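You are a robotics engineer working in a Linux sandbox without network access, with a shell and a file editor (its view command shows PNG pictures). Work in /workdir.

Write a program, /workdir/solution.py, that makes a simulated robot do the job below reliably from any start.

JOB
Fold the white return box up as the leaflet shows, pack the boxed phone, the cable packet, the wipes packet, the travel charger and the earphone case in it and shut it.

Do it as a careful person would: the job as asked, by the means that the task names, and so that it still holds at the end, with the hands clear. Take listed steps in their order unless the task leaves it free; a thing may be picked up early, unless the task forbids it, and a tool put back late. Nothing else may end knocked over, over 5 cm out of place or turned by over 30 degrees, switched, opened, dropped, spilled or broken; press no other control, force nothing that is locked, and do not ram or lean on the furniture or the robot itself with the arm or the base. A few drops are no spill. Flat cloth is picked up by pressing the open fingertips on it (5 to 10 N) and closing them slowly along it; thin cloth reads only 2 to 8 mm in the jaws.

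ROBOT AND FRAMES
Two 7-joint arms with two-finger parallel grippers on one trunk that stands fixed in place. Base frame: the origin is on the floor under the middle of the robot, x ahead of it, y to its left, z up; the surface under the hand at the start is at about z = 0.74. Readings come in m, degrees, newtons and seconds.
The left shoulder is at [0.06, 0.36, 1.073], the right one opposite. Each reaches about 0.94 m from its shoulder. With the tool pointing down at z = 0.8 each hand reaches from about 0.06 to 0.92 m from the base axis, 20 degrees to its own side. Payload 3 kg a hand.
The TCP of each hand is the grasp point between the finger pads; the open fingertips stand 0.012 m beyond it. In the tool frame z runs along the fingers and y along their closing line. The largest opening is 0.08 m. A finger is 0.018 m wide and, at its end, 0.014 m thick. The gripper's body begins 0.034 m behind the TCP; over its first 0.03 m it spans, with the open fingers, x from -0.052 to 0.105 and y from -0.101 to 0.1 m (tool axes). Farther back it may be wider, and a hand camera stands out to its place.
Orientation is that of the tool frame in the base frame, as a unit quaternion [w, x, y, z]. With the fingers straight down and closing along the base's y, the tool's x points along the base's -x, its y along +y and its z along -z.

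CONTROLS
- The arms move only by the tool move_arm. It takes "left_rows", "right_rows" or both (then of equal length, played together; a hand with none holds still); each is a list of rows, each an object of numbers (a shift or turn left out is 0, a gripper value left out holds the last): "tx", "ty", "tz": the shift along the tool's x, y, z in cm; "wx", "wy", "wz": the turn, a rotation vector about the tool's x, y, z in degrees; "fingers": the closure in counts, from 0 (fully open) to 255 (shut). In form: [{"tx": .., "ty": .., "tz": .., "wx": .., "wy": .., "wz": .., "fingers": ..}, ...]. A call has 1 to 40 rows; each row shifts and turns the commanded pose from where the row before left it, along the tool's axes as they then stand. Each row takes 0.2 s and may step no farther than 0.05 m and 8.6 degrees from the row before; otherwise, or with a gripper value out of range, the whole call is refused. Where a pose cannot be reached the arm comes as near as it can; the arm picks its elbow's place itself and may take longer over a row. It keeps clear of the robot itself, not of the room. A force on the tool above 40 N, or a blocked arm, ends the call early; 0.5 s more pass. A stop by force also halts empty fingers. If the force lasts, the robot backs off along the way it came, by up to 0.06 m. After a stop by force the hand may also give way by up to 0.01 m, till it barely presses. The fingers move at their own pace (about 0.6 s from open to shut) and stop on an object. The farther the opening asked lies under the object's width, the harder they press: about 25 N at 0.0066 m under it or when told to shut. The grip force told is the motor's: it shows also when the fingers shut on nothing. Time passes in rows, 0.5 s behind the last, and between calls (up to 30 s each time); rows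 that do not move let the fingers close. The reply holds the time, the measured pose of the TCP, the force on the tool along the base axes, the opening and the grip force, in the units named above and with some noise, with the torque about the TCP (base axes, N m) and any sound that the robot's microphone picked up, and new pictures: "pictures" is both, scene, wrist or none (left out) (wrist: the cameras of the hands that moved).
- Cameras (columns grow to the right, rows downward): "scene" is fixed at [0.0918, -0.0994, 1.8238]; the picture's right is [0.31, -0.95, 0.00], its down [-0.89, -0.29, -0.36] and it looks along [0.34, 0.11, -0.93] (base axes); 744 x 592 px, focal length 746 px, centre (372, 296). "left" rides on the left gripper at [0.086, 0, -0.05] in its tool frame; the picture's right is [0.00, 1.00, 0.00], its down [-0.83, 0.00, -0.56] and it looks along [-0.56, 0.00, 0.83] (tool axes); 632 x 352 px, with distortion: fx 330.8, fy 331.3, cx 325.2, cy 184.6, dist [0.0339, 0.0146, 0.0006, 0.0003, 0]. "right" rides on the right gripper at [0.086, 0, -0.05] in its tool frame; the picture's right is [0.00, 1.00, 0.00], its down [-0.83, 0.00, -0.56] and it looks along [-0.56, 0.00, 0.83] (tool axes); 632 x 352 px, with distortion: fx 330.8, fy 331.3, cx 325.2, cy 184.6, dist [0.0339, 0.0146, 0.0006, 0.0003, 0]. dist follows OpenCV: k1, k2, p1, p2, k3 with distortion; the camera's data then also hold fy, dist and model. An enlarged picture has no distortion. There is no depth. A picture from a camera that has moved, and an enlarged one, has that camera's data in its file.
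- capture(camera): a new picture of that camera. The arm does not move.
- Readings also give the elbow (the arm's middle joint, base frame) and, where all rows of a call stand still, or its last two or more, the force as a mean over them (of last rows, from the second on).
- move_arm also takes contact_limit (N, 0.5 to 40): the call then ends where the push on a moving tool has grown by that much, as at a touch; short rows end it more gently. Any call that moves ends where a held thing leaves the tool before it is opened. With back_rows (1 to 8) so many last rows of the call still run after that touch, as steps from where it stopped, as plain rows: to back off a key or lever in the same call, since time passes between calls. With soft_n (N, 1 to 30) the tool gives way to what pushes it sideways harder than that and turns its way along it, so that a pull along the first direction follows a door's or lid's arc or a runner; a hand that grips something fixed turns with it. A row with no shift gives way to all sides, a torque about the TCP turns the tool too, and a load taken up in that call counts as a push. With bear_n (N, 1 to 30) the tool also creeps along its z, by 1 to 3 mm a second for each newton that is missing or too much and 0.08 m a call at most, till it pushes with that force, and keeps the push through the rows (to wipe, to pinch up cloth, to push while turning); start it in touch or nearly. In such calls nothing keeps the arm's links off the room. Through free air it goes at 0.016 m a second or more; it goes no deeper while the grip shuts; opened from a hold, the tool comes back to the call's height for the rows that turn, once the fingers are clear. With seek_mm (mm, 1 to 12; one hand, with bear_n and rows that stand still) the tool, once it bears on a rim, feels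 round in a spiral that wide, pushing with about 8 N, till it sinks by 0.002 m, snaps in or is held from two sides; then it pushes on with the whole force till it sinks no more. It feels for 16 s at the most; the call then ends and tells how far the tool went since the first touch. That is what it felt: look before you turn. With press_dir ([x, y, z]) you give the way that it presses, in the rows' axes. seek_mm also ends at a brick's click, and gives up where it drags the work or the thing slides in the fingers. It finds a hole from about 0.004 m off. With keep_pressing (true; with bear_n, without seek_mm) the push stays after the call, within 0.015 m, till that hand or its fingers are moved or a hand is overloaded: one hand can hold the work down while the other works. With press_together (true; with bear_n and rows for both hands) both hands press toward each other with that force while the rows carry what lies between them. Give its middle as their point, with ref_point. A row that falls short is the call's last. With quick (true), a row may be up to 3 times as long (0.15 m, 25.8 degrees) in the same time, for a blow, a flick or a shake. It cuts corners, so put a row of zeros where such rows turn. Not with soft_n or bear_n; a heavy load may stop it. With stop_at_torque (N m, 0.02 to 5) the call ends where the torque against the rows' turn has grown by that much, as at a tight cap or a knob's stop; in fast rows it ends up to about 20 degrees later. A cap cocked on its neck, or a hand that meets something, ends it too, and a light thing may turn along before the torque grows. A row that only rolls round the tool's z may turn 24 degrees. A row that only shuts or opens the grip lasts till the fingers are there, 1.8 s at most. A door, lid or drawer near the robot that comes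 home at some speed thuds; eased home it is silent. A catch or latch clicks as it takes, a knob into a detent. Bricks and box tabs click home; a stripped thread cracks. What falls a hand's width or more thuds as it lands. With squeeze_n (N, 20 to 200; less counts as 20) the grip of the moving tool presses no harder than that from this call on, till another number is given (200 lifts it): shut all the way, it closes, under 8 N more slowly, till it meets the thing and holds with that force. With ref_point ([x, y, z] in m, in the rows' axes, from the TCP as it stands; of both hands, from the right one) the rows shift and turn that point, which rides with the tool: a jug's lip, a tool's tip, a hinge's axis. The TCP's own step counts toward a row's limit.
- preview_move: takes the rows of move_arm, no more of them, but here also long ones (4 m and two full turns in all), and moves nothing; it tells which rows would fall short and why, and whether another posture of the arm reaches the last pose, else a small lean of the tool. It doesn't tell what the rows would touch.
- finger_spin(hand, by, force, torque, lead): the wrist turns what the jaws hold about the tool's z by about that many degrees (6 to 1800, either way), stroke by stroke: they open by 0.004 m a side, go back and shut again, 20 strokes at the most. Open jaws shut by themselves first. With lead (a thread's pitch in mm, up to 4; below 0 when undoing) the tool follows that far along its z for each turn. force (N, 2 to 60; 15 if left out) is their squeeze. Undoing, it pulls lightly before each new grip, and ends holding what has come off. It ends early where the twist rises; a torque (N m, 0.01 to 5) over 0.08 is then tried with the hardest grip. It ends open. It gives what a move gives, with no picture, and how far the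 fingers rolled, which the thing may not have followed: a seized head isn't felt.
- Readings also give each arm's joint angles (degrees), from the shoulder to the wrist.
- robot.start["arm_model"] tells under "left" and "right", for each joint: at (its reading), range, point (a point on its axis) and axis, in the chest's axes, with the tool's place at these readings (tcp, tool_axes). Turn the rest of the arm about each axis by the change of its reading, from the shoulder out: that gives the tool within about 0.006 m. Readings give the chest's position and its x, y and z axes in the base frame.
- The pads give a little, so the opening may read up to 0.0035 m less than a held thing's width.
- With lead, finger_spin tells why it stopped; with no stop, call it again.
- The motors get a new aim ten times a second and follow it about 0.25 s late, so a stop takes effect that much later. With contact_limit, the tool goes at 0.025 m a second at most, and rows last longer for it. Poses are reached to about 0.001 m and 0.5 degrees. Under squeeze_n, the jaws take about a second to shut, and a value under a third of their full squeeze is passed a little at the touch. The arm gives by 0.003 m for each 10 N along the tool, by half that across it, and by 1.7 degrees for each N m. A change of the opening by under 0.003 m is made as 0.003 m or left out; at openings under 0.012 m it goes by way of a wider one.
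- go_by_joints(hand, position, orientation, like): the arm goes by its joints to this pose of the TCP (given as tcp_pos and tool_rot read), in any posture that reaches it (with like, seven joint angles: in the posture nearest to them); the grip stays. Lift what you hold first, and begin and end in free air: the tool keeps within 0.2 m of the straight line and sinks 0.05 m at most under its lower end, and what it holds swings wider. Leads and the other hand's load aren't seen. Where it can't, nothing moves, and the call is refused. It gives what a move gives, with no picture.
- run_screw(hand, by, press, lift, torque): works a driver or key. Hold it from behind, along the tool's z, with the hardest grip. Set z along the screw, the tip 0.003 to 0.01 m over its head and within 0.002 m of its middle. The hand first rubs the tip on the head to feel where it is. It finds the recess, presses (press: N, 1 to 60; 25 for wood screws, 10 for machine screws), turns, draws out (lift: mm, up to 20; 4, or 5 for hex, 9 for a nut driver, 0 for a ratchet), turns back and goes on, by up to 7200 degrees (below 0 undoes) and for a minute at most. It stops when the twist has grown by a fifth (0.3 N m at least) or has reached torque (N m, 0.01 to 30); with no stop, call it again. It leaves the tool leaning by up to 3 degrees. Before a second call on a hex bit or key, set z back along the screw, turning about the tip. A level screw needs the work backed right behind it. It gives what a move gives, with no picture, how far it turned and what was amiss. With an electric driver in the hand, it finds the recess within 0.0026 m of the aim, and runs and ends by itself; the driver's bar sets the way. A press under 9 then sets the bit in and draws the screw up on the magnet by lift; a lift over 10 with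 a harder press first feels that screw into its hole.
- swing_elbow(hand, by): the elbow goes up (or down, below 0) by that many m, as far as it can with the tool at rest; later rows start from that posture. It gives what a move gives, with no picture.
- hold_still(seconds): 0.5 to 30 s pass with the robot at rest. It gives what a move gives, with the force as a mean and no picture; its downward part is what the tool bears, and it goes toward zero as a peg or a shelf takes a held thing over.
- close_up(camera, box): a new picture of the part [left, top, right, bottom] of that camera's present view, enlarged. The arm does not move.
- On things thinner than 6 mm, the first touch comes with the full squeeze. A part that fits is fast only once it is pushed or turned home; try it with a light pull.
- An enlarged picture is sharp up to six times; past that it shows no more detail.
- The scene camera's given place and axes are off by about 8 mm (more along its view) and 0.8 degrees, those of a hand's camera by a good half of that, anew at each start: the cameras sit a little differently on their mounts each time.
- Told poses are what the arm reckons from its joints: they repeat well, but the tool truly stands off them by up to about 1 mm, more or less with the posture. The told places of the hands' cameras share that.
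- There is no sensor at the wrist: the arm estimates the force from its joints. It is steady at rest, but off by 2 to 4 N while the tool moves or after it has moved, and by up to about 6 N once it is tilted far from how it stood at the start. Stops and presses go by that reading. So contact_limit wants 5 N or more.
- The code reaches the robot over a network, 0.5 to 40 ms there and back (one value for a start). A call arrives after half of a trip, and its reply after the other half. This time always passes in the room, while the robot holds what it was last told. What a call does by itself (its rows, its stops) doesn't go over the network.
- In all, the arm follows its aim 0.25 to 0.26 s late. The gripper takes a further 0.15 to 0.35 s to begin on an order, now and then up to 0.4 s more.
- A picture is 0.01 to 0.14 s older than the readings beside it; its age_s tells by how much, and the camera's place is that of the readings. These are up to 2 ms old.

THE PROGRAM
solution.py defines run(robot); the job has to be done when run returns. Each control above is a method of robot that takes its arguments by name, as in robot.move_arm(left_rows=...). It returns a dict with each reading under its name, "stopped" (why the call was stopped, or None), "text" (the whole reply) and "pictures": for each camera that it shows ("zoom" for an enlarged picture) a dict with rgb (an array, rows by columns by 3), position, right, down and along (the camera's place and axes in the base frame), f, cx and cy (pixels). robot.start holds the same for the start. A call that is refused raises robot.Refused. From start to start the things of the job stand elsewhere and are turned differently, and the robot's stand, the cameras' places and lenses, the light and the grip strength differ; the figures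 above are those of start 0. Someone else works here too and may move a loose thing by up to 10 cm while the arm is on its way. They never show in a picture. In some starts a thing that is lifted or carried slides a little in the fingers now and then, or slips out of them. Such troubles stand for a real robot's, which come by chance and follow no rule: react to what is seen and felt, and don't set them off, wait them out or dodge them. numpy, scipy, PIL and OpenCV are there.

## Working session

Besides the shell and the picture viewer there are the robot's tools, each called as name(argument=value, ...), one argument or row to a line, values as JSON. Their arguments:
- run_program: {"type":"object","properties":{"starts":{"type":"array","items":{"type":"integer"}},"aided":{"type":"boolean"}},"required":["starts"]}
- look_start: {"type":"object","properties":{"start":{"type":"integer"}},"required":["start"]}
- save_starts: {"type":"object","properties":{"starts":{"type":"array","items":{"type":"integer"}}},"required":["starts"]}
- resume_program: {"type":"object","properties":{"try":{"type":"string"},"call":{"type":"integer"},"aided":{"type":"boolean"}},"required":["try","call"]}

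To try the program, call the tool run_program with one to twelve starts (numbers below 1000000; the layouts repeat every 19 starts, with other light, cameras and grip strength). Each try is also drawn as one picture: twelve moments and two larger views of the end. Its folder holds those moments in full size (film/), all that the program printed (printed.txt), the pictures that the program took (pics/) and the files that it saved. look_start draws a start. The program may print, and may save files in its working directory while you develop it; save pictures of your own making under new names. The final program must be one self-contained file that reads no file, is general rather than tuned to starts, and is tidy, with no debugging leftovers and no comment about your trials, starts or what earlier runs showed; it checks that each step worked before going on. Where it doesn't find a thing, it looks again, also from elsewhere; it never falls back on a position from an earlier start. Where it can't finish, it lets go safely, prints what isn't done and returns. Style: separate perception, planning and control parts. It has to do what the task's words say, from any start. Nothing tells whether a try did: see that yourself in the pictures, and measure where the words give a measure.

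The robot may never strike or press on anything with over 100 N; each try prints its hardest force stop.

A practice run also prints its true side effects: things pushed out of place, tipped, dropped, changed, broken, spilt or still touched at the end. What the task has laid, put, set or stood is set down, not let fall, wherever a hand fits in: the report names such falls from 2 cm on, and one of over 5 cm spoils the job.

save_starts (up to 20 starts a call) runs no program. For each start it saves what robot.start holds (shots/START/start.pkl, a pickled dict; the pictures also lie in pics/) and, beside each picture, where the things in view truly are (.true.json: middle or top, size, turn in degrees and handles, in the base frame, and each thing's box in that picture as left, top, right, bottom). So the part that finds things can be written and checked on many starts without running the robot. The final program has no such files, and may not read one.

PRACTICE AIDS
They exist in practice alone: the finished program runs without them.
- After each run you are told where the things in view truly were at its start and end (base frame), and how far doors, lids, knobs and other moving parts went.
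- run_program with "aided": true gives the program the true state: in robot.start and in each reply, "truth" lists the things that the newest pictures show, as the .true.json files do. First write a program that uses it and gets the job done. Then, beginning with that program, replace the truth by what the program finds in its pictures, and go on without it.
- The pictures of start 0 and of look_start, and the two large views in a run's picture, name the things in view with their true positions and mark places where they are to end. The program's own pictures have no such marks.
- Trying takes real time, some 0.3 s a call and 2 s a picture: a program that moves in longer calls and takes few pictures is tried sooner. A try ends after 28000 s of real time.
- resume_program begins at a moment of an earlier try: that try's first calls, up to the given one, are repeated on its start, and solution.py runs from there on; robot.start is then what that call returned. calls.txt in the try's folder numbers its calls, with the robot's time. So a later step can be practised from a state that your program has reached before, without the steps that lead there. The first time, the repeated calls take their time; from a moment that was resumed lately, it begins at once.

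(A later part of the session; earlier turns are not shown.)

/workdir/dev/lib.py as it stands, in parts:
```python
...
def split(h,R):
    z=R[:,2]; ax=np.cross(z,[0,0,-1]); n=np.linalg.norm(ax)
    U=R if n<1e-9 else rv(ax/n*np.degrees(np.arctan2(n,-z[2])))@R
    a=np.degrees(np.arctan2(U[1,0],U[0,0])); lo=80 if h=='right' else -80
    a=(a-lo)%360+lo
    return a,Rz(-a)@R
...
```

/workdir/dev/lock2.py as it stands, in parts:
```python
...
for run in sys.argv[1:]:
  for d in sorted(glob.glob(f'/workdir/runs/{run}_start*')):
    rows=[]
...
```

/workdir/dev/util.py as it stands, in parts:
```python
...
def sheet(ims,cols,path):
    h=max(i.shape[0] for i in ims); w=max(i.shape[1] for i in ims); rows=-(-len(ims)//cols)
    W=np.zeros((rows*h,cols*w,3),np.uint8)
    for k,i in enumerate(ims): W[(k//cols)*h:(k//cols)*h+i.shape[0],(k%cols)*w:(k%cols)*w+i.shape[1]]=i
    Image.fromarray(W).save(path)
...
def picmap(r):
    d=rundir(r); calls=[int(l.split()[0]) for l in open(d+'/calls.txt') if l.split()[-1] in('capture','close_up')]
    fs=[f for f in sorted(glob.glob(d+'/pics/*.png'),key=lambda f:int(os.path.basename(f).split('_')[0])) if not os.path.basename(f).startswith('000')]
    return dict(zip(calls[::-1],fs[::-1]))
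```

View /workdir/runs/074_start192/film.png

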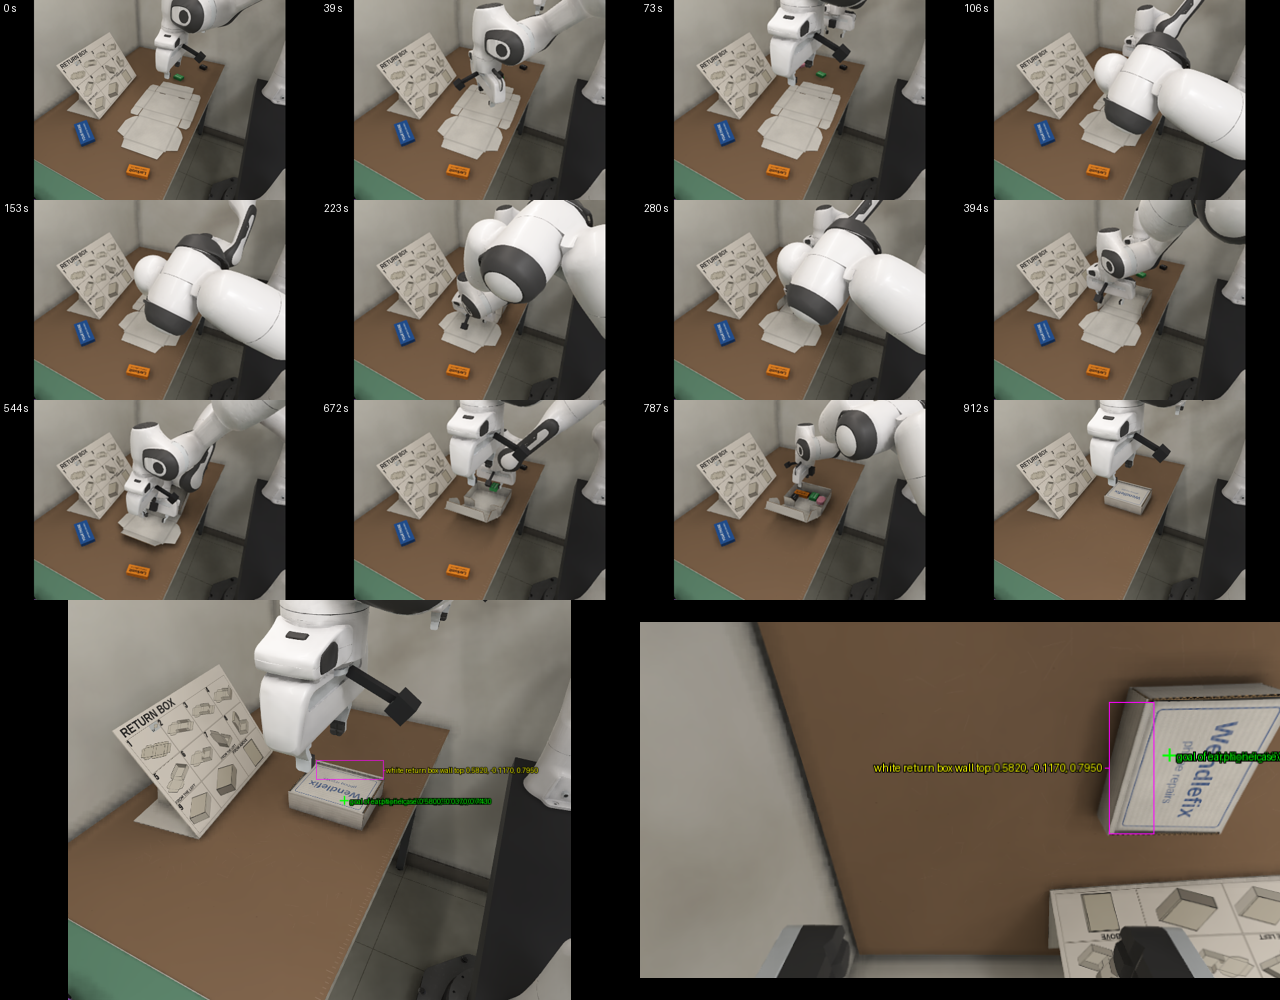

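```bash
cd /workdir; cat runs/074_start192/printed.txt; ls runs/074_start192/pics | tr '\n' ' '; ls runs/074_start192/film; cat dev/sh.py; cat dev/pv.py
```

```text
Trouble folding the side: the right hand stopped: stopped in row 14 (left hand): the force on the tool passed its limit at 40 N (the readings are from after the stop); the commanded pose is now the measured one.
Trouble packing the travel charger: the right hand stopped: stopped in row 8 (right hand): the held thing left the tool; the commanded pose is now the measured one.
The box is folded, packed and shut.
000_left.json 000_left.png 000_right.json 000_right.png 000_scene.json 000_scene.png 003_left.json 003_left.png 004_right.json 004_right.png 006_left.json 006_left.png 007_right.json 007_right.png 010_right.json 010_right.png 014_right.json 014_right.png 017_right.json 017_right.png 020_right.json 020_right.png 026_right.json 026_right.png 029_left.json 029_left.png 034_left.json 034_left.png 036_left.json 036_left.png 039_left.json 039_left.png 046_left.json 046_left.png 047_left.json 047_left.png 048_right.json 048_right.png 057_right.json 057_right.png 069_right.json 069_right.png 081_right.json 081_right.png 082_left.json 082_left.png 099_left.json 099_left.png 100_right.json 100_right.png 101_left.json 101_left.png 102_right.json 102_right.png 104_right.json 104_right.png 111_right.json 111_right.png 128_left.json 128_left.png 129_right.json 129_right.png 131_right.json 131_right.png 138_right.json 138_right.png 150_right.json 150_right.png 161_right.json 161_right.png 164_left.json 164_left.png 165_right.json 165_right.png 167_right.json 167_right.png 174_right.json 174_right.png 183_right.json 183_right.png 192_right.json 192_right.png 207_right.json 207_right.png 221_right.json 221_right.png 224_left.json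 224_left.png 225_right.json 225_right.png 227_right.json 227_right.png 234_right.json 234_right.png 247_right.json 247_right.png 261_right.json 261_right.png 265_left.json 265_left.png 266_right.json 266_right.png 268_right.json 268_right.png 274_right.json 274_right.png 305_right.json 305_right.png 310_left.json 310_left.png 311_right.json 311_right.png 313_left.json 313_left.png 319_left.json 319_left.png 332_left.json 332_left.png 346_left.json 346_left.png 350_left.json 350_left.png 351_right.json 351_right.png 353_left.json 353_left.png 360_left.json 360_left.png 374_left.json 374_left.png 378_left.json 378_left.png 379_right.json 379_right.png 382_left.json 382_left.png 388_left.json 388_left.png 400_left.json 400_left.png 406_left.json 406_left.png 407_right.json 407_right.png 409_left.json 409_left.png 416_left.json 416_left.png 427_left.json 427_left.png 436_left.json 436_left.png 446_left.json 446_left.png 455_left.json 455_left.png 466_left.json 466_left.png 477_right.json 477_right.png 483_left.json 483_left.png 484_right.json 484_right.png 490_right.json 490_right.png 496_right.json 496_right.png 502_left.json 502_left.png 503_right.json 503_right.png 508_right.json 508_right.png 515_right.json 515_right.png 522_right.json 522_right.png 531_right.json 531_right.png 537_left.json 537_left.png 538_right.json 538_right.png 544_right.json 544_right.png 554_left.json 554_left.png 560_right.json 560_right.png 561_left.json 561_left.png 567_left.json 567_left.png 572_left.json 572_left.png 578_right.json 578_right.png 579_left.json 579_left.png 584_left.json 584_left.png 592_left.json 592_left.png 593_right.json 593_right.png 597_left.json 597_left.png 603_left.json 603_left.png 617_left.json 617_left.png 636_right.json 636_right.png 00_0s.png
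01_39s.png
02_73s.png
03_106s.png
04_153s.png
05_223s.png
06_280s.png
07_394s.png
08_544s.png
09_672s.png
10_787s.png
11_912s.png
#!/usr/bin/env python3
# contact sheet: sh.py RUN [cols] [scale] [pattern...]
import sys,glob,os; sys.path.insert(0,'/workdir/dev')
from util import *
run=sys.argv[1]
d=sorted(glob.glob(f'/workdir/runs/{run}*'))[-1] if run!='last' else sorted(glob.glob('/workdir/runs/*'),key=os.path.getmtime)[-1]
cols=int(sys.argv[2]) if len(sys.argv)>2 else 3; sc=float(sys.argv[3]) if len(sys.argv)>3 else 1
pats=sys.argv[4:] or ['*']
fs=sorted(set(f for p in pats for f in glob.glob(f'{d}/pics/{p}.png')))
if pats==['*']: fs=[f for f in fs if not os.path.basename(f).startswith('000')]
ims=[]
for f in fs:
    im=np.array(Image.open(f).convert('RGB')); im=cv2.resize(im,None,fx=sc,fy=sc,interpolation=cv2.INTER_AREA)
    cv2.putText(im,os.path.basename(f)[:-4],(3,14),0,0.5,(255,255,0),1); ims.append(im)
sheet(ims,cols,'/workdir/pics/s.png'); print(d,len(ims))
#!/usr/bin/env python3
# pv.py RUN cols scale CALL... (call numbers of captures; fN = film frame) -> pics/s.png
import sys; sys.path.insert(0,'/workdir/dev')
from util import *
run,cols,sc=sys.argv[1],int(sys.argv[2]),float(sys.argv[3]); ims=[]
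for a in sys.argv[4:]:
    r=run
    if ':' in a: r,a=a.split(':')
    f=sorted(glob.glob(rundir(r)+'/film/*.png'))[int(a[1:])] if a[0]=='f' else picmap(r)[int(a)]
    im=np.array(Image.open(f).convert('RGB')); k=sc*632/im.shape[1]; im=cv2.resize(im,None,fx=k,fy=k,interpolation=cv2.INTER_AREA)
    cv2.putText(im,a,(3,14),0,0.5,(255,255,0),1); ims.append(im)
sheet(ims,cols,'/workdir/pics/s.png')
```

```bash
cd /workdir; cat > dev/chk.py <<'EOF'
#!/usr/bin/env python3
# chk.py RUN back [starts...] : the n-th last pictures of each try -> pics/s.png
import sys,glob,os; sys.path.insert(0,'/workdir/dev')
from util import *
run=sys.argv[1]; backs=[int(b) for b in sys.argv[2].split(',')]; cols=int(sys.argv[3]); sc=float(sys.argv[4])
ds=sorted(glob.glob(f'/workdir/runs/{run}_start*'))
if sys.argv[5:]: ds=[d for d in ds if d.split('start')[-1] in sys.argv[5:]]
ims=[]
for d in ds:
    fs=sorted(glob.glob(d+'/pics/*.png'))
    for b in backs:
        f=fs[-b]
        im=np.array(Image.open(f).convert('RGB')); im=cv2.resize(im,None,fx=sc,fy=sc,interpolation=cv2.INTER_AREA)
        cv2.putText(im,d.split('start')[-1]+' '+os.path.basename(f)[:-4]+f' -{b}',(3,14),0,0.5,(255,255,0),1); ims.append(im)
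sheet(ims,cols,'/workdir/pics/s.png')
EOF
python3 dev/chk.py 074 8,7,6,5,4,3,2,1 4 0.55 192 194 197; grep -n "def pack_all\|def check_packed\|def all_in\|def run(" solution.py; sed -n '/^def run(/,$p' solution.py
```

```text
2290:def run(robot):
def run(robot):
    job = Job(robot)
    steps = job.steps()
    try:
        while steps:
            steps[0][1]()
            steps.pop(0)
        print('The box is folded, packed and shut.')
    except Exception as failure:
        print('Stopped: %s. Not done: %s.' % (failure, '; '.join(name for name, _ in steps)))
    try:
        job.withdraw()
    except Failed as failure:
        print('The hands could not be taken away: %s.' % failure)
```

View /workdir/pics/s.png

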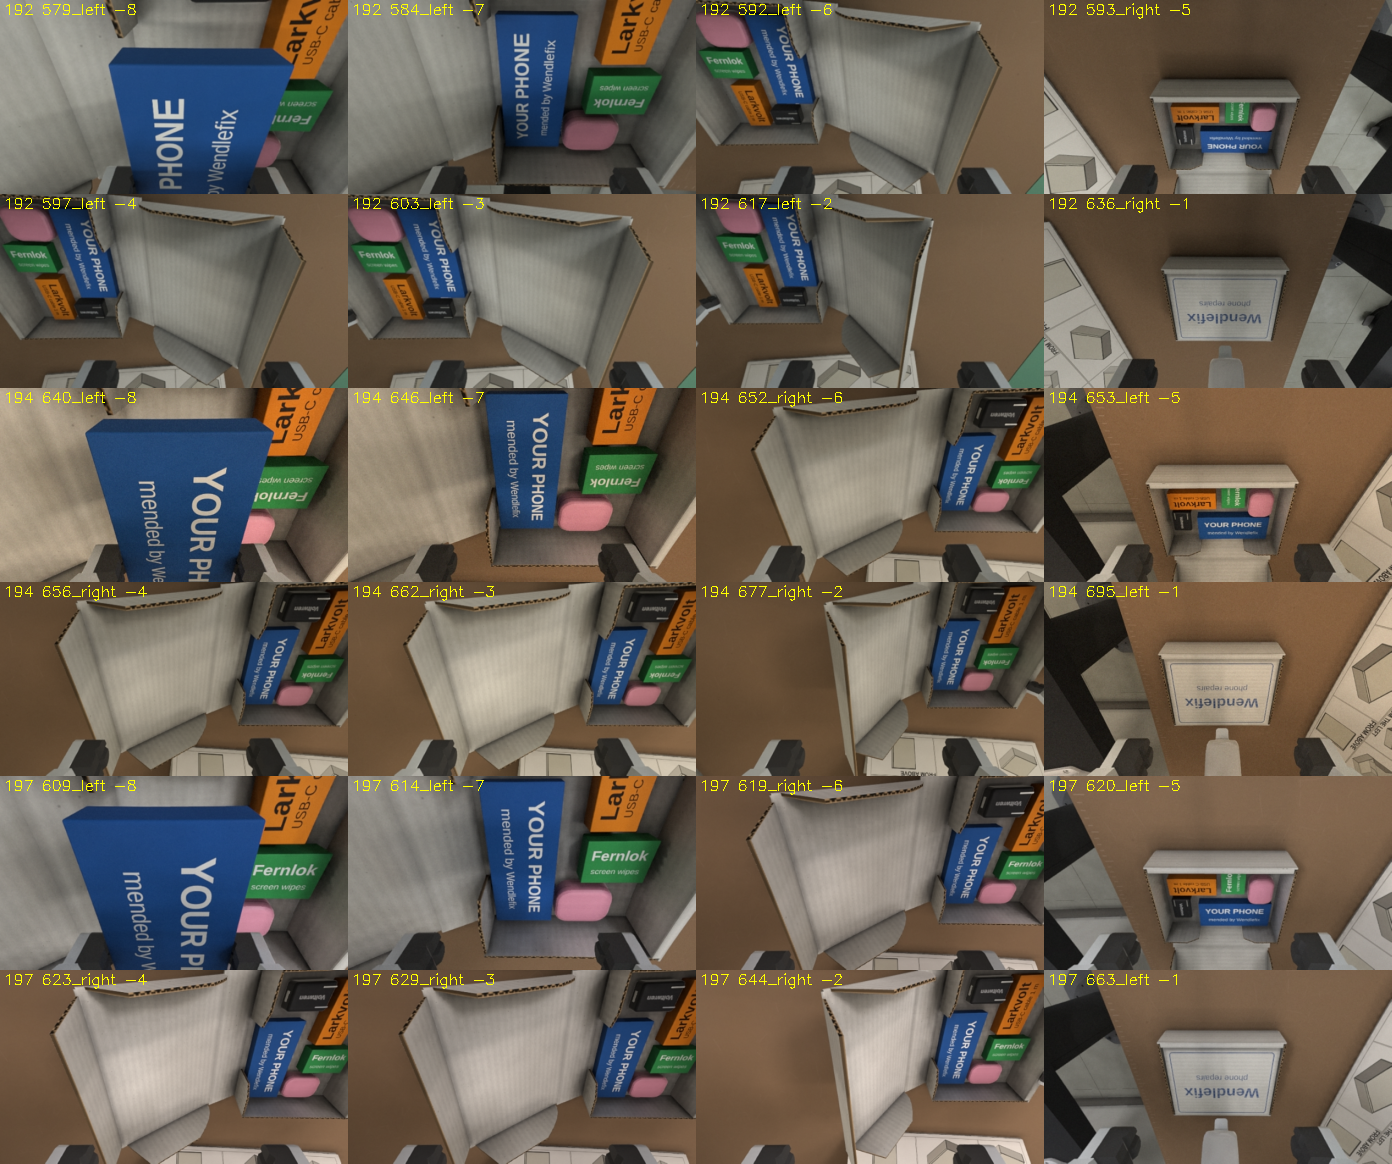

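```bash
cd /workdir; python3 dev/chk.py 074 5,1 4 0.55 190 191 193 195 196 198 199 200 201; cp pics/s.png pics/s1.png
python3 - <<'EOF'
import sys,glob; sys.path.insert(0,'/workdir/dev')
from util import *
ims=[]
for d in sorted(glob.glob('/workdir/runs/074_start*')):
    im=np.array(Image.open(d+'/film.png').convert('RGB'))[600:1000,60:580].copy()
    im=cv2.resize(im,None,fx=.75,fy=.75,interpolation=cv2.INTER_AREA)
    cv2.putText(im,d.split('start')[-1],(10,16),0,0.6,(255,255,0),2); ims.append(im)
sheet(ims,4,'/workdir/pics/s2.png')
EOF
```

```text
(no output)
```

View /workdir/pics/s1.png

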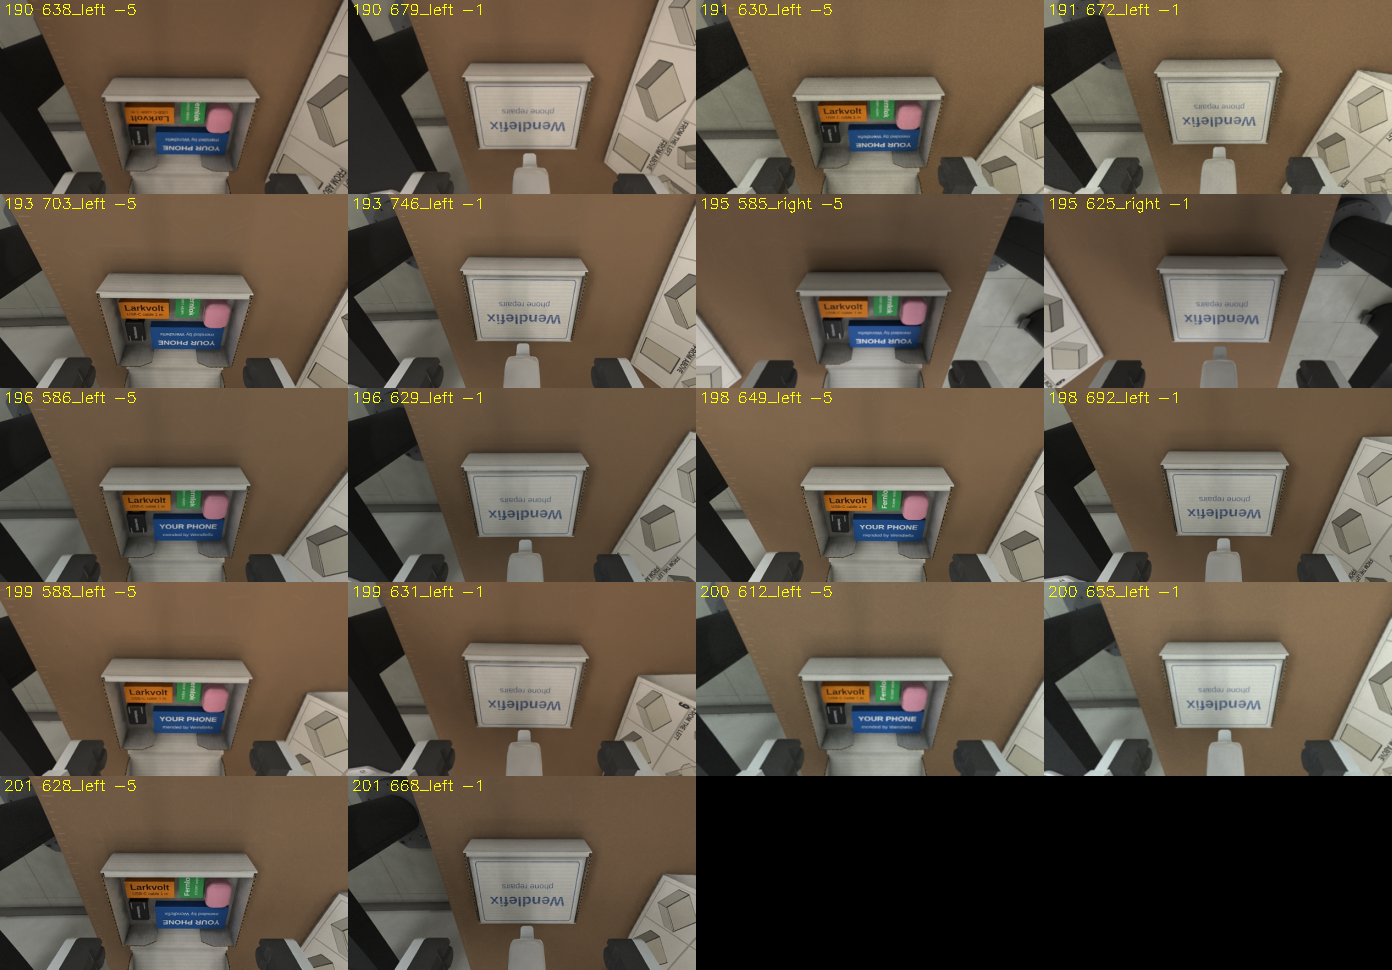

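View /workdir/pics/s2.png

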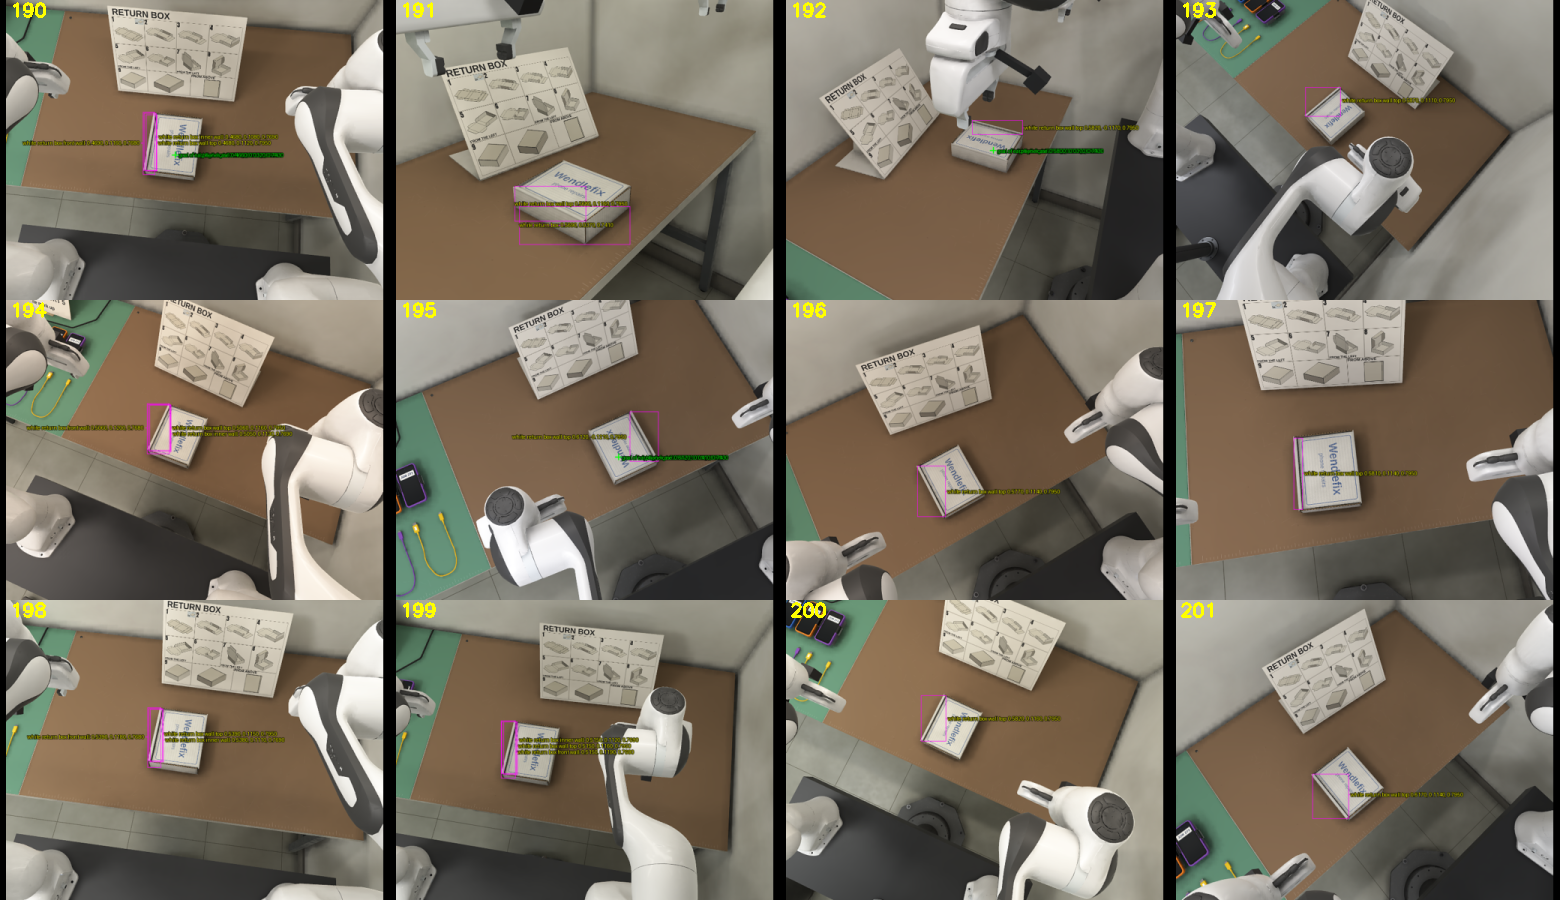

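run_program(
  starts=[202,203,204,205,206,207,208,209,210,213,215,219],
)

```text
start 202: the program ran to its end; ended at 908 s after 582 calls; force stops 0; side effects: none; picture: runs/075_start202/film.png
truly, at the start (base frame, m): white return box middle [0.515, -0.162, 0.741], turned 159.0 degrees; boxed phone middle [0.388, 0.224, 0.748], turned -41.0 degrees; white return box inside top [0.514, -0.163, 0.743], turned 159.0 degrees; cable packet middle [0.629, 0.165, 0.75], turned -21.0 degrees; wipes packet middle [0.397, -0.552, 0.749], turned -153.0 degrees; travel charger middle [0.718, -0.523, 0.751], turned -114.0 degrees; earphone case middle [0.663, -0.368, 0.751], turned -171.0 degrees; white return box lid middle [0.439, -0.359, 0.741], turned to 0.0 degrees (shut 90.0, open 0.0); white return box left lid wing middle [0.548, -0.404, 0.741], turned to 0.0 degrees (shut 90.0, open 0.0); white return box back wall middle [0.476, -0.263, 0.741], turned to -0.0 degrees (shut 90.0, open 0.0); white return box lid flap middle [0.404, -0.451, 0.741], turned to 0.0 degrees (shut 90.0, open 0.0); white return box left back ear middle [0.596, -0.308, 0.741], turned to 0.0 degrees (shut 90.0, open 0.0); white return box right lid wing middle [0.328, -0.321, 0.741], turned to 0.0 degrees (shut 90.0, open 0.0); white return box right front ear middle [0.433, -0.016, 0.741], turned to -0.0 degrees (shut 90.0, open 0.0); white return box right back ear middle [0.357, -0.217, 0.741], turned to 0.0 degrees (shut 90.0, open 0.0); white return box left side middle [0.634, -0.207, 0.741], turned to 0.0 degrees (shut 90.0, open 0.0)
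truly, at the end (base frame, m): white return box inside top [0.515, 0.034, 0.743], turned 179.0 degrees; white return box wall top middle [0.516, 0.114, 0.795], turned to 87.1 degrees (shut 90.0, open 0.0); small yellow plug middle [0.512, 0.47, 0.744], turned -90.0 degrees; white return box front wall middle [0.516, 0.117, 0.768], turned to 89.5 degrees (shut 90.0, open 0.0); white return box inner wall middle [0.516, 0.11, 0.769], turned to 92.2 degrees (shut 90.0, open 0.0); white return box lid flap middle [0.516, 0.106, 0.767], turned to 86.4 degrees (shut 90.0, open 0.0)
truly, parts that move: white return box lid turns from 90 (shut) to 0 (open) degrees: 0 at the start, -0.1 to 93.6 on the way, 93.6 at the end; white return box left lid wing turns from 90 (shut) to 0 (open) degrees: 0 at the start, 0 to 149.1 on the way, 88.1 at the end; white return box back wall turns from 90 (shut) to 0 (open) degrees: -0 at the start, -0.9 to 90.5 on the way, 88.6 at the end; white return box lid flap turns from 90 (shut) to 0 (open) degrees: 0 at the start, 0 to 106.2 on the way, 86.4 at the end; white return box left back ear turns from 90 (shut) to 0 (open) degrees: 0 at the start, -28.6 to 153.4 on the way, 90 at the end; white return box right lid wing turns from 90 (shut) to 0 (open) degrees: 0 at the start, 0 to 149.1 on the way, 88 at the end; white return box right front ear turns from 90 (shut) to 0 (open) degrees: -0 at the start, -43.9 to 153.8 on the way, 89.6 at the end; white return box right back ear turns from 90 (shut) to 0 (open) degrees: 0 at the start, -44.2 to 154.6 on the way, 89.5 at the end
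The box is folded, packed and shut.

start 203: the program ran to its end; ended at 1038 s after 683 calls; force stops 0; side effects: none; picture: runs/075_start203/film.png
truly, at the start (base frame, m): white return box middle [0.556, -0.044, 0.741], turned 166.0 degrees; boxed phone middle [0.477, 0.338, 0.748], turned -108.0 degrees; white return box inside top [0.555, -0.046, 0.743], turned 166.0 degrees; cable packet middle [0.643, 0.203, 0.75], turned -168.0 degrees; wipes packet middle [0.748, -0.413, 0.749], turned -164.0 degrees; travel charger middle [0.643, -0.407, 0.751], turned 39.0 degrees; earphone case middle [0.49, -0.513, 0.751], turned -164.0 degrees; white return box lid flap middle [0.479, -0.344, 0.741], turned to 0.0 degrees (shut 90.0, open 0.0); white return box lid middle [0.504, -0.249, 0.741], turned to 0.0 degrees (shut 90.0, open 0.0); white return box right lid wing middle [0.389, -0.223, 0.741], turned to 0.0 degrees (shut 90.0, open 0.0); white return box left lid wing middle [0.617, -0.281, 0.741], turned to 0.0 degrees (shut 90.0, open 0.0); white return box back wall middle [0.529, -0.149, 0.741], turned to -0.0 degrees (shut 90.0, open 0.0); white return box right back ear middle [0.405, -0.117, 0.741], turned to 0.0 degrees (shut 90.0, open 0.0); white return box inner wall middle [0.597, 0.118, 0.741], turned to -0.0 degrees (shut 90.0, open 0.0); white return box wall top middle [0.59, 0.09, 0.741], turned to -0.0 degrees (shut 90.0, open 0.0); white return box front wall middle [0.582, 0.061, 0.741], turned to -0.0 degrees (shut 90.0, open 0.0)
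truly, at the end (base frame, m): white return box wall top middle [0.516, 0.115, 0.795], turned to 87.5 degrees (shut 90.0, open 0.0); white return box front wall middle [0.516, 0.118, 0.768], turned to 89.5 degrees (shut 90.0, open 0.0); white return box inner wall middle [0.516, 0.111, 0.769], turned to 91.7 degrees (shut 90.0, open 0.0); white return box lid flap middle [0.516, 0.107, 0.767], turned to 86.3 degrees (shut 90.0, open 0.0)
truly, parts that move: white return box lid flap turns from 90 (shut) to 0 (open) degrees: 0 at the start, 0 to 103.4 on the way, 86.3 at the end; white return box lid turns from 90 (shut) to 0 (open) degrees: 0 at the start, -0.1 to 93.6 on the way, 93.6 at the end; white return box right lid wing turns from 90 (shut) to 0 (open) degrees: 0 at the start, 0 to 149.8 on the way, 88.1 at the end; white return box left lid wing turns from 90 (shut) to 0 (open) degrees: 0 at the start, 0 to 147.3 on the way, 88 at the end; white return box back wall turns from 90 (shut) to 0 (open) degrees: -0 at the start, -0.4 to 90.5 on the way, 88.6 at the end; white return box right back ear turns from 90 (shut) to 0 (open) degrees: 0 at the start, -38.4 to 154.3 on the way, 90 at the end; white return box inner wall turns from 90 (shut) to 0 (open) degrees: -0 at the start, -0 to 125 on the way, 91.7 at the end; white return box wall top turns from 90 (shut) to 0 (open) degrees: -0 at the start, -0 to 88 on the way, 87.5 at the end
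The box is folded, packed and shut.

start 204: the program ran to its end; ended at 912 s after 592 calls; force stops 3, the hardest at 47 N; side effects: none; picture: runs/075_start204/film.png
truly, at the start (base frame, m): white return box middle [0.55, -0.051, 0.741], turned 170.0 degrees; boxed phone middle [0.409, 0.349, 0.748], turned 2.0 degrees; white return box inside top [0.549, -0.053, 0.743], turned 170.0 degrees; cable packet middle [0.583, 0.285, 0.75], turned -122.0 degrees; wipes packet middle [0.39, -0.412, 0.749], turned -21.0 degrees; travel charger middle [0.553, -0.462, 0.751], turned -19.0 degrees; earphone case middle [0.377, -0.539, 0.751], turned 52.0 degrees; white return box lid flap middle [0.496, -0.356, 0.741], turned to 0.0 degrees (shut 90.0, open 0.0); white return box lid middle [0.513, -0.259, 0.741], turned to 0.0 degrees (shut 90.0, open 0.0); white return box right lid wing middle [0.397, -0.242, 0.741], turned to 0.0 degrees (shut 90.0, open 0.0); white return box left lid wing middle [0.628, -0.283, 0.741], turned to 0.0 degrees (shut 90.0, open 0.0); white return box back wall middle [0.531, -0.158, 0.741], turned to -0.0 degrees (shut 90.0, open 0.0); white return box right back ear middle [0.405, -0.135, 0.741], turned to 0.0 degrees (shut 90.0, open 0.0); white return box inner wall middle [0.579, 0.114, 0.741], turned to -0.0 degrees (shut 90.0, open 0.0); white return box wall top middle [0.574, 0.085, 0.741], turned to -0.0 degrees (shut 90.0, open 0.0); white return box front wall middle [0.569, 0.055, 0.741], turned to -0.0 degrees (shut 90.0, open 0.0)
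truly, at the end (base frame, m): white return box middle [0.492, 0.047, 0.741], turned 180.0 degrees; boxed phone middle [0.514, 0.002, 0.751], turned 0.0 degrees; white return box inside top [0.492, 0.046, 0.743], turned 180.0 degrees; cable packet middle [0.444, 0.07, 0.753], turned 0.0 degrees; wipes packet middle [0.514, 0.08, 0.752], turned -90.0 degrees; travel charger middle [0.422, 0.024, 0.754], turned -91.0 degrees; earphone case middle [0.559, 0.059, 0.754], turned -90.0 degrees; white return box lid flap middle [0.492, -0.126, 0.935], turned to 60.6 degrees (shut 90.0, open 0.0); white return box lid middle [0.492, -0.106, 0.848], turned to 19.7 degrees (shut 90.0, open 0.0); white return box right lid wing middle [0.394, -0.088, 0.86], turned to 87.3 degrees (shut 90.0, open 0.0); white return box left lid wing middle [0.593, -0.089, 0.859], turned to 77.0 degrees (shut 90.0, open 0.0); white return box wall top middle [0.492, 0.126, 0.795], turned to 86.9 degrees (shut 90.0, open 0.0); white return box front wall middle [0.492, 0.129, 0.768], turned to 89.5 degrees (shut 90.0, open 0.0); white return box inner wall middle [0.492, 0.122, 0.769], turned to 92.4 degrees (shut 90.0, open 0.0); white return box left front ear middle [0.565, 0.125, 0.769], turned to 89.6 degrees (shut 90.0, open 0.0)
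truly, parts that move: white return box lid flap turns from 90 (shut) to 0 (open) degrees: 0 at the start, 0 to 104.4 on the way, 60.6 at the end; white return box lid turns from 90 (shut) to 0 (open) degrees: 0 at the start, -0.1 to 40.2 on the way, 19.7 at the end; white return box right lid wing turns from 90 (shut) to 0 (open) degrees: 0 at the start, 0 to 148.8 on the way, 87.3 at the end; white return box left lid wing turns from 90 (shut) to 0 (open) degrees: 0 at the start, 0 to 149.1 on the way, 77 at the end; white return box back wall turns from 90 (shut) to 0 (open) degrees: -0 at the start, -1.7 to 90.5 on the way, 44.5 at the end; white return box right back ear turns from 90 (shut) to 0 (open) degrees: 0 at the start, -46.7 to 154.8 on the way, 91.2 at the end; white return box inner wall turns from 90 (shut) to 0 (open) degrees: -0 at the start, -0 to 121.2 on the way, 92.4 at the end; white return box wall top turns from 90 (shut) to 0 (open) degrees: -0 at the start, -0 to 87.2 on the way, 86.9 at the end
Trouble shutting the lid: the right hand stopped: stopped in row 2 (right hand): the force on the tool passed its limit at 46 N (the readings are from after the stop); the commanded pose is now the measured one.
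Trouble shutting the lid: the right hand stopped: stopped in row 2 (right hand): the force on the tool passed its limit at 47 N (the readings are from after the stop); the commanded pose is now the measured one.
Trouble shutting the lid: the right hand stopped: stopped in row 2 (right hand): the force on the tool passed its limit at 46 N (the readings are from after the stop); the commanded pose is now the measured one.
Stopped: no success in shutting the lid. Not done: shut the box.

start 205: the program ran to its end; ended at 946 s after 607 calls; force stops 0; side effects: none; picture: runs/075_start205/film.png
truly, at the start (base frame, m): white return box middle [0.502, -0.052, 0.741], turned 148.0 degrees; boxed phone middle [0.416, 0.318, 0.748], turned 82.0 degrees; white return box inside top [0.502, -0.053, 0.743], turned 148.0 degrees; cable packet middle [0.71, 0.284, 0.75], turned 135.0 degrees; wipes packet middle [0.57, -0.401, 0.749], turned -27.0 degrees; travel charger middle [0.729, -0.284, 0.751], turned 16.0 degrees; earphone case middle [0.411, -0.441, 0.751], turned -91.0 degrees; white return box left lid wing middle [0.489, -0.296, 0.741], turned to 0.0 degrees (shut 90.0, open 0.0); white return box right side middle [0.394, 0.016, 0.741], turned to 0.0 degrees (shut 90.0, open 0.0); white return box lid middle [0.391, -0.231, 0.741], turned to -0.0 degrees (shut 90.0, open 0.0); white return box left back ear middle [0.554, -0.21, 0.741], turned to 0.0 degrees (shut 90.0, open 0.0); white return box right front ear middle [0.45, 0.107, 0.741], turned to -0.0 degrees (shut 90.0, open 0.0); white return box back wall middle [0.445, -0.144, 0.741], turned to -0.0 degrees (shut 90.0, open 0.0); white return box lid flap middle [0.339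, -0.315, 0.741], turned to 0.0 degrees (shut 90.0, open 0.0); white return box right back ear middle [0.337, -0.075, 0.741], turned to 0.0 degrees (shut 90.0, open 0.0); white return box front wall middle [0.56, 0.04, 0.741], turned to -0.0 degrees (shut 90.0, open 0.0)
truly, at the end (base frame, m): white return box wall top middle [0.505, 0.115, 0.795], turned to 86.7 degrees (shut 90.0, open 0.0); white return box front wall middle [0.505, 0.118, 0.768], turned to 89.5 degrees (shut 90.0, open 0.0); white return box inner wall middle [0.505, 0.111, 0.769], turned to 92.5 degrees (shut 90.0, open 0.0); white return box lid flap middle [0.505, 0.107, 0.767], turned to 85.9 degrees (shut 90.0, open 0.0)
truly, parts that move: white return box left lid wing turns from 90 (shut) to 0 (open) degrees: 0 at the start, 0 to 148.2 on the way, 88.1 at the end; white return box right side turns from 90 (shut) to 0 (open) degrees: 0 at the start, 0 to 151.6 on the way, 89.6 at the end; white return box lid turns from 90 (shut) to 0 (open) degrees: -0 at the start, -0.1 to 94 on the way, 94 at the end; white return box left back ear turns from 90 (shut) to 0 (open) degrees: 0 at the start, -28.2 to 154.8 on the way, 89.6 at the end; white return box right front ear turns from 90 (shut) to 0 (open) degrees: -0 at the start, -40.5 to 153.9 on the way, 89.6 at the end; white return box back wall turns from 90 (shut) to 0 (open) degrees: -0 at the start, -1 to 90.5 on the way, 88.1 at the end; white return box lid flap turns from 90 (shut) to 0 (open) degrees: 0 at the start, 0 to 105.3 on the way, 85.9 at the end; white return box right back ear turns from 90 (shut) to 0 (open) degrees: 0 at the start, -40.9 to 154.2 on the way, 89.5 at the end
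Trouble packing the wipes packet: the right hand stopped: stopped in row 10 (right hand): the held thing left the tool; the commanded pose is now the measured one.
The box is folded, packed and shut.

start 206: the program ran to its end; ended at 999 s after 644 calls; force stops 1, the hardest at 40 N; side effects: none; picture: runs/075_start206/film.png
truly, at the start (base frame, m): white return box middle [0.658, -0.025, 0.741], turned 167.0 degrees; boxed phone middle [0.445, 0.12, 0.748], turned 94.0 degrees; white return box inside top [0.657, -0.027, 0.743], turned 167.0 degrees; cable packet middle [0.62, 0.255, 0.75], turned 154.0 degrees; wipes packet middle [0.641, -0.467, 0.749], turned -170.0 degrees; travel charger middle [0.515, -0.437, 0.751], turned 24.0 degrees; earphone case middle [0.461, -0.335, 0.751], turned 76.0 degrees; white return box lid flap middle [0.59, -0.328, 0.741], turned to 0.0 degrees (shut 90.0, open 0.0); white return box right lid wing middle [0.496, -0.209, 0.741], turned to 0.0 degrees (shut 90.0, open 0.0); white return box lid middle [0.611, -0.232, 0.741], turned to 0.0 degrees (shut 90.0, open 0.0); white return box inner wall middle [0.694, 0.138, 0.741], turned to -0.0 degrees (shut 90.0, open 0.0); white return box wall top middle [0.688, 0.109, 0.741], turned to -0.0 degrees (shut 90.0, open 0.0); white return box front wall middle [0.681, 0.08, 0.741], turned to -0.0 degrees (shut 90.0, open 0.0); white return box right front ear middle [0.556, 0.108, 0.741], turned to -0.0 degrees (shut 90.0, open 0.0); white return box left lid wing middle [0.725, -0.261, 0.741], turned to 0.0 degrees (shut 90.0, open 0.0); white return box left front ear middle [0.806, 0.051, 0.741], turned to -0.0 degrees (shut 90.0, open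 0.0)
truly, at the end (base frame, m): white return box wall top middle [0.577, 0.119, 0.795], turned to 86.2 degrees (shut 90.0, open 0.0)
truly, parts that move: white return box lid flap turns from 90 (shut) to 0 (open) degrees: 0 at the start, 0 to 102.8 on the way, 86.3 at the end; white return box right lid wing turns from 90 (shut) to 0 (open) degrees: 0 at the start, 0 to 149.7 on the way, 88 at the end; white return box lid turns from 90 (shut) to 0 (open) degrees: 0 at the start, -0.1 to 93.6 on the way, 93.6 at the end; white return box inner wall turns from 90 (shut) to 0 (open) degrees: -0 at the start, -0 to 125.4 on the way, 93 at the end; white return box wall top turns from 90 (shut) to 0 (open) degrees: -0 at the start, -0 to 86.7 on the way, 86.2 at the end; white return box front wall turns from 90 (shut) to 0 (open) degrees: -0 at the start, -0 to 90.6 on the way, 89.5 at the end; white return box right front ear turns from 90 (shut) to 0 (open) degrees: -0 at the start, -16.2 to 153 on the way, 89.6 at the end; white return box left lid wing turns from 90 (shut) to 0 (open) degrees: 0 at the start, 0 to 149.9 on the way, 88 at the end
Trouble folding the wing: the left hand stopped: stopped in row 2 (left hand): the force on the tool passed its limit at 40 N (the readings are from after the stop); the commanded pose is now the measured one.
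Trouble packing the earphone case: the fingers did not close on the earphone case.
The box is folded, packed and shut.

start 207: the program ran to its end; ended at 969 s after 628 calls; force stops 1, the hardest at 40 N; side effects: none; picture: runs/075_start207/film.png
truly, at the start (base frame, m): white return box middle [0.542, 0.0, 0.741], turned -176.0 degrees; boxed phone middle [0.682, 0.251, 0.748], turned 8.0 degrees; white return box inside top [0.542, -0.002, 0.743], turned -176.0 degrees; cable packet middle [0.617, 0.43, 0.75], turned 65.0 degrees; wipes packet middle [0.829, -0.428, 0.749], turned 16.0 degrees; travel charger middle [0.55, -0.402, 0.751], turned 107.0 degrees; earphone case middle [0.468, -0.418, 0.751], turned -103.0 degrees; white return box right lid wing middle [0.439, -0.222, 0.741], turned to 0.0 degrees (shut 90.0, open 0.0); white return box lid middle [0.556, -0.211, 0.741], turned to 0.0 degrees (shut 90.0, open 0.0); white return box lid flap middle [0.562, -0.309, 0.741], turned to 0.0 degrees (shut 90.0, open 0.0); white return box right back ear middle [0.421, -0.116, 0.741], turned to 0.0 degrees (shut 90.0, open 0.0); white return box back wall middle [0.549, -0.108, 0.741], turned to -0.0 degrees (shut 90.0, open 0.0); white return box inner wall middle [0.53, 0.167, 0.741], turned to -0.0 degrees (shut 90.0, open 0.0); white return box wall top middle [0.532, 0.138, 0.741], turned to -0.0 degrees (shut 90.0, open 0.0); white return box front wall middle [0.534, 0.108, 0.741], turned to -0.0 degrees (shut 90.0, open 0.0); white return box left lid wing middle [0.673, -0.206, 0.741], turned to 0.0 degrees (shut 90.0, open 0.0)
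truly, at the end (base frame, m): white return box middle [0.557, 0.037, 0.741], turned 180.0 degrees; white return box wall top middle [0.557, 0.116, 0.795], turned to 84.4 degrees (shut 90.0, open 0.0); white return box front wall middle [0.557, 0.119, 0.768], turned to 89.5 degrees (shut 90.0, open 0.0)
truly, parts that move: white return box right lid wing turns from 90 (shut) to 0 (open) degrees: 0 at the start, 0 to 150.9 on the way, 88.5 at the end; white return box lid turns from 90 (shut) to 0 (open) degrees: 0 at the start, -0.1 to 93.1 on the way, 93.1 at the end; white return box lid flap turns from 90 (shut) to 0 (open) degrees: 0 at the start, 0 to 105.1 on the way, 87 at the end; white return box right back ear turns from 90 (shut) to 0 (open) degrees: 0 at the start, -48.3 to 154.2 on the way, 90.2 at the end; white return box back wall turns from 90 (shut) to 0 (open) degrees: -0 at the start, -0.7 to 90.5 on the way, 89.4 at the end; white return box inner wall turns from 90 (shut) to 0 (open) degrees: -0 at the start, -0 to 122.5 on the way, 94.7 at the end; white return box wall top turns from 90 (shut) to 0 (open) degrees: -0 at the start, -0 to 85.4 on the way, 84.4 at the end; white return box front wall turns from 90 (shut) to 0 (open) degrees: -0 at the start, -0.1 to 90.6 on the way, 89.5 at the end
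Trouble folding the side: the left hand stopped: stopped in row 13 (right hand): the force on the tool passed its limit at 40 N (the readings are from after the stop); the commanded pose is now the measured one.
The box is folded, packed and shut.

start 208: the program ran to its end; ended at 917 s after 583 calls; force stops 0; side effects: none; picture: runs/075_start208/film.png
truly, at the start (base frame, m): white return box middle [0.611, -0.036, 0.741], turned 168.0 degrees; boxed phone middle [0.649, 0.279, 0.748], turned -143.0 degrees; white return box inside top [0.61, -0.038, 0.743], turned 168.0 degrees; cable packet middle [0.853, 0.172, 0.75], turned -115.0 degrees; wipes packet middle [0.746, -0.388, 0.749], turned 170.0 degrees; travel charger middle [0.846, -0.157, 0.751], turned -59.0 degrees; earphone case middle [0.581, -0.446, 0.751], turned 91.0 degrees; white return box wall top middle [0.639, 0.099, 0.741], turned to -0.0 degrees (shut 90.0, open 0.0); white return box inner wall middle [0.646, 0.128, 0.741], turned to -0.0 degrees (shut 90.0, open 0.0); white return box right front ear middle [0.508, 0.096, 0.741], turned to -0.0 degrees (shut 90.0, open 0.0); white return box front wall middle [0.633, 0.07, 0.741], turned to -0.0 degrees (shut 90.0, open 0.0); white return box lid middle [0.566, -0.243, 0.741], turned to -0.0 degrees (shut 90.0, open 0.0); white return box right side middle [0.485, -0.01, 0.741], turned to 0.0 degrees (shut 90.0, open 0.0); white return box lid flap middle [0.546, -0.339, 0.741], turned to 0.0 degrees (shut 90.0, open 0.0); white return box right lid wing middle [0.451, -0.222, 0.741], turned to 0.0 degrees (shut 90.0, open 0.0); white return box back wall middle [0.588, -0.142, 0.741], turned to -0.0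 degrees (shut 90.0, open 0.0)
truly, at the end (base frame, m): white return box wall top middle [0.612, 0.12, 0.795], turned to 86.4 degrees (shut 90.0, open 0.0)
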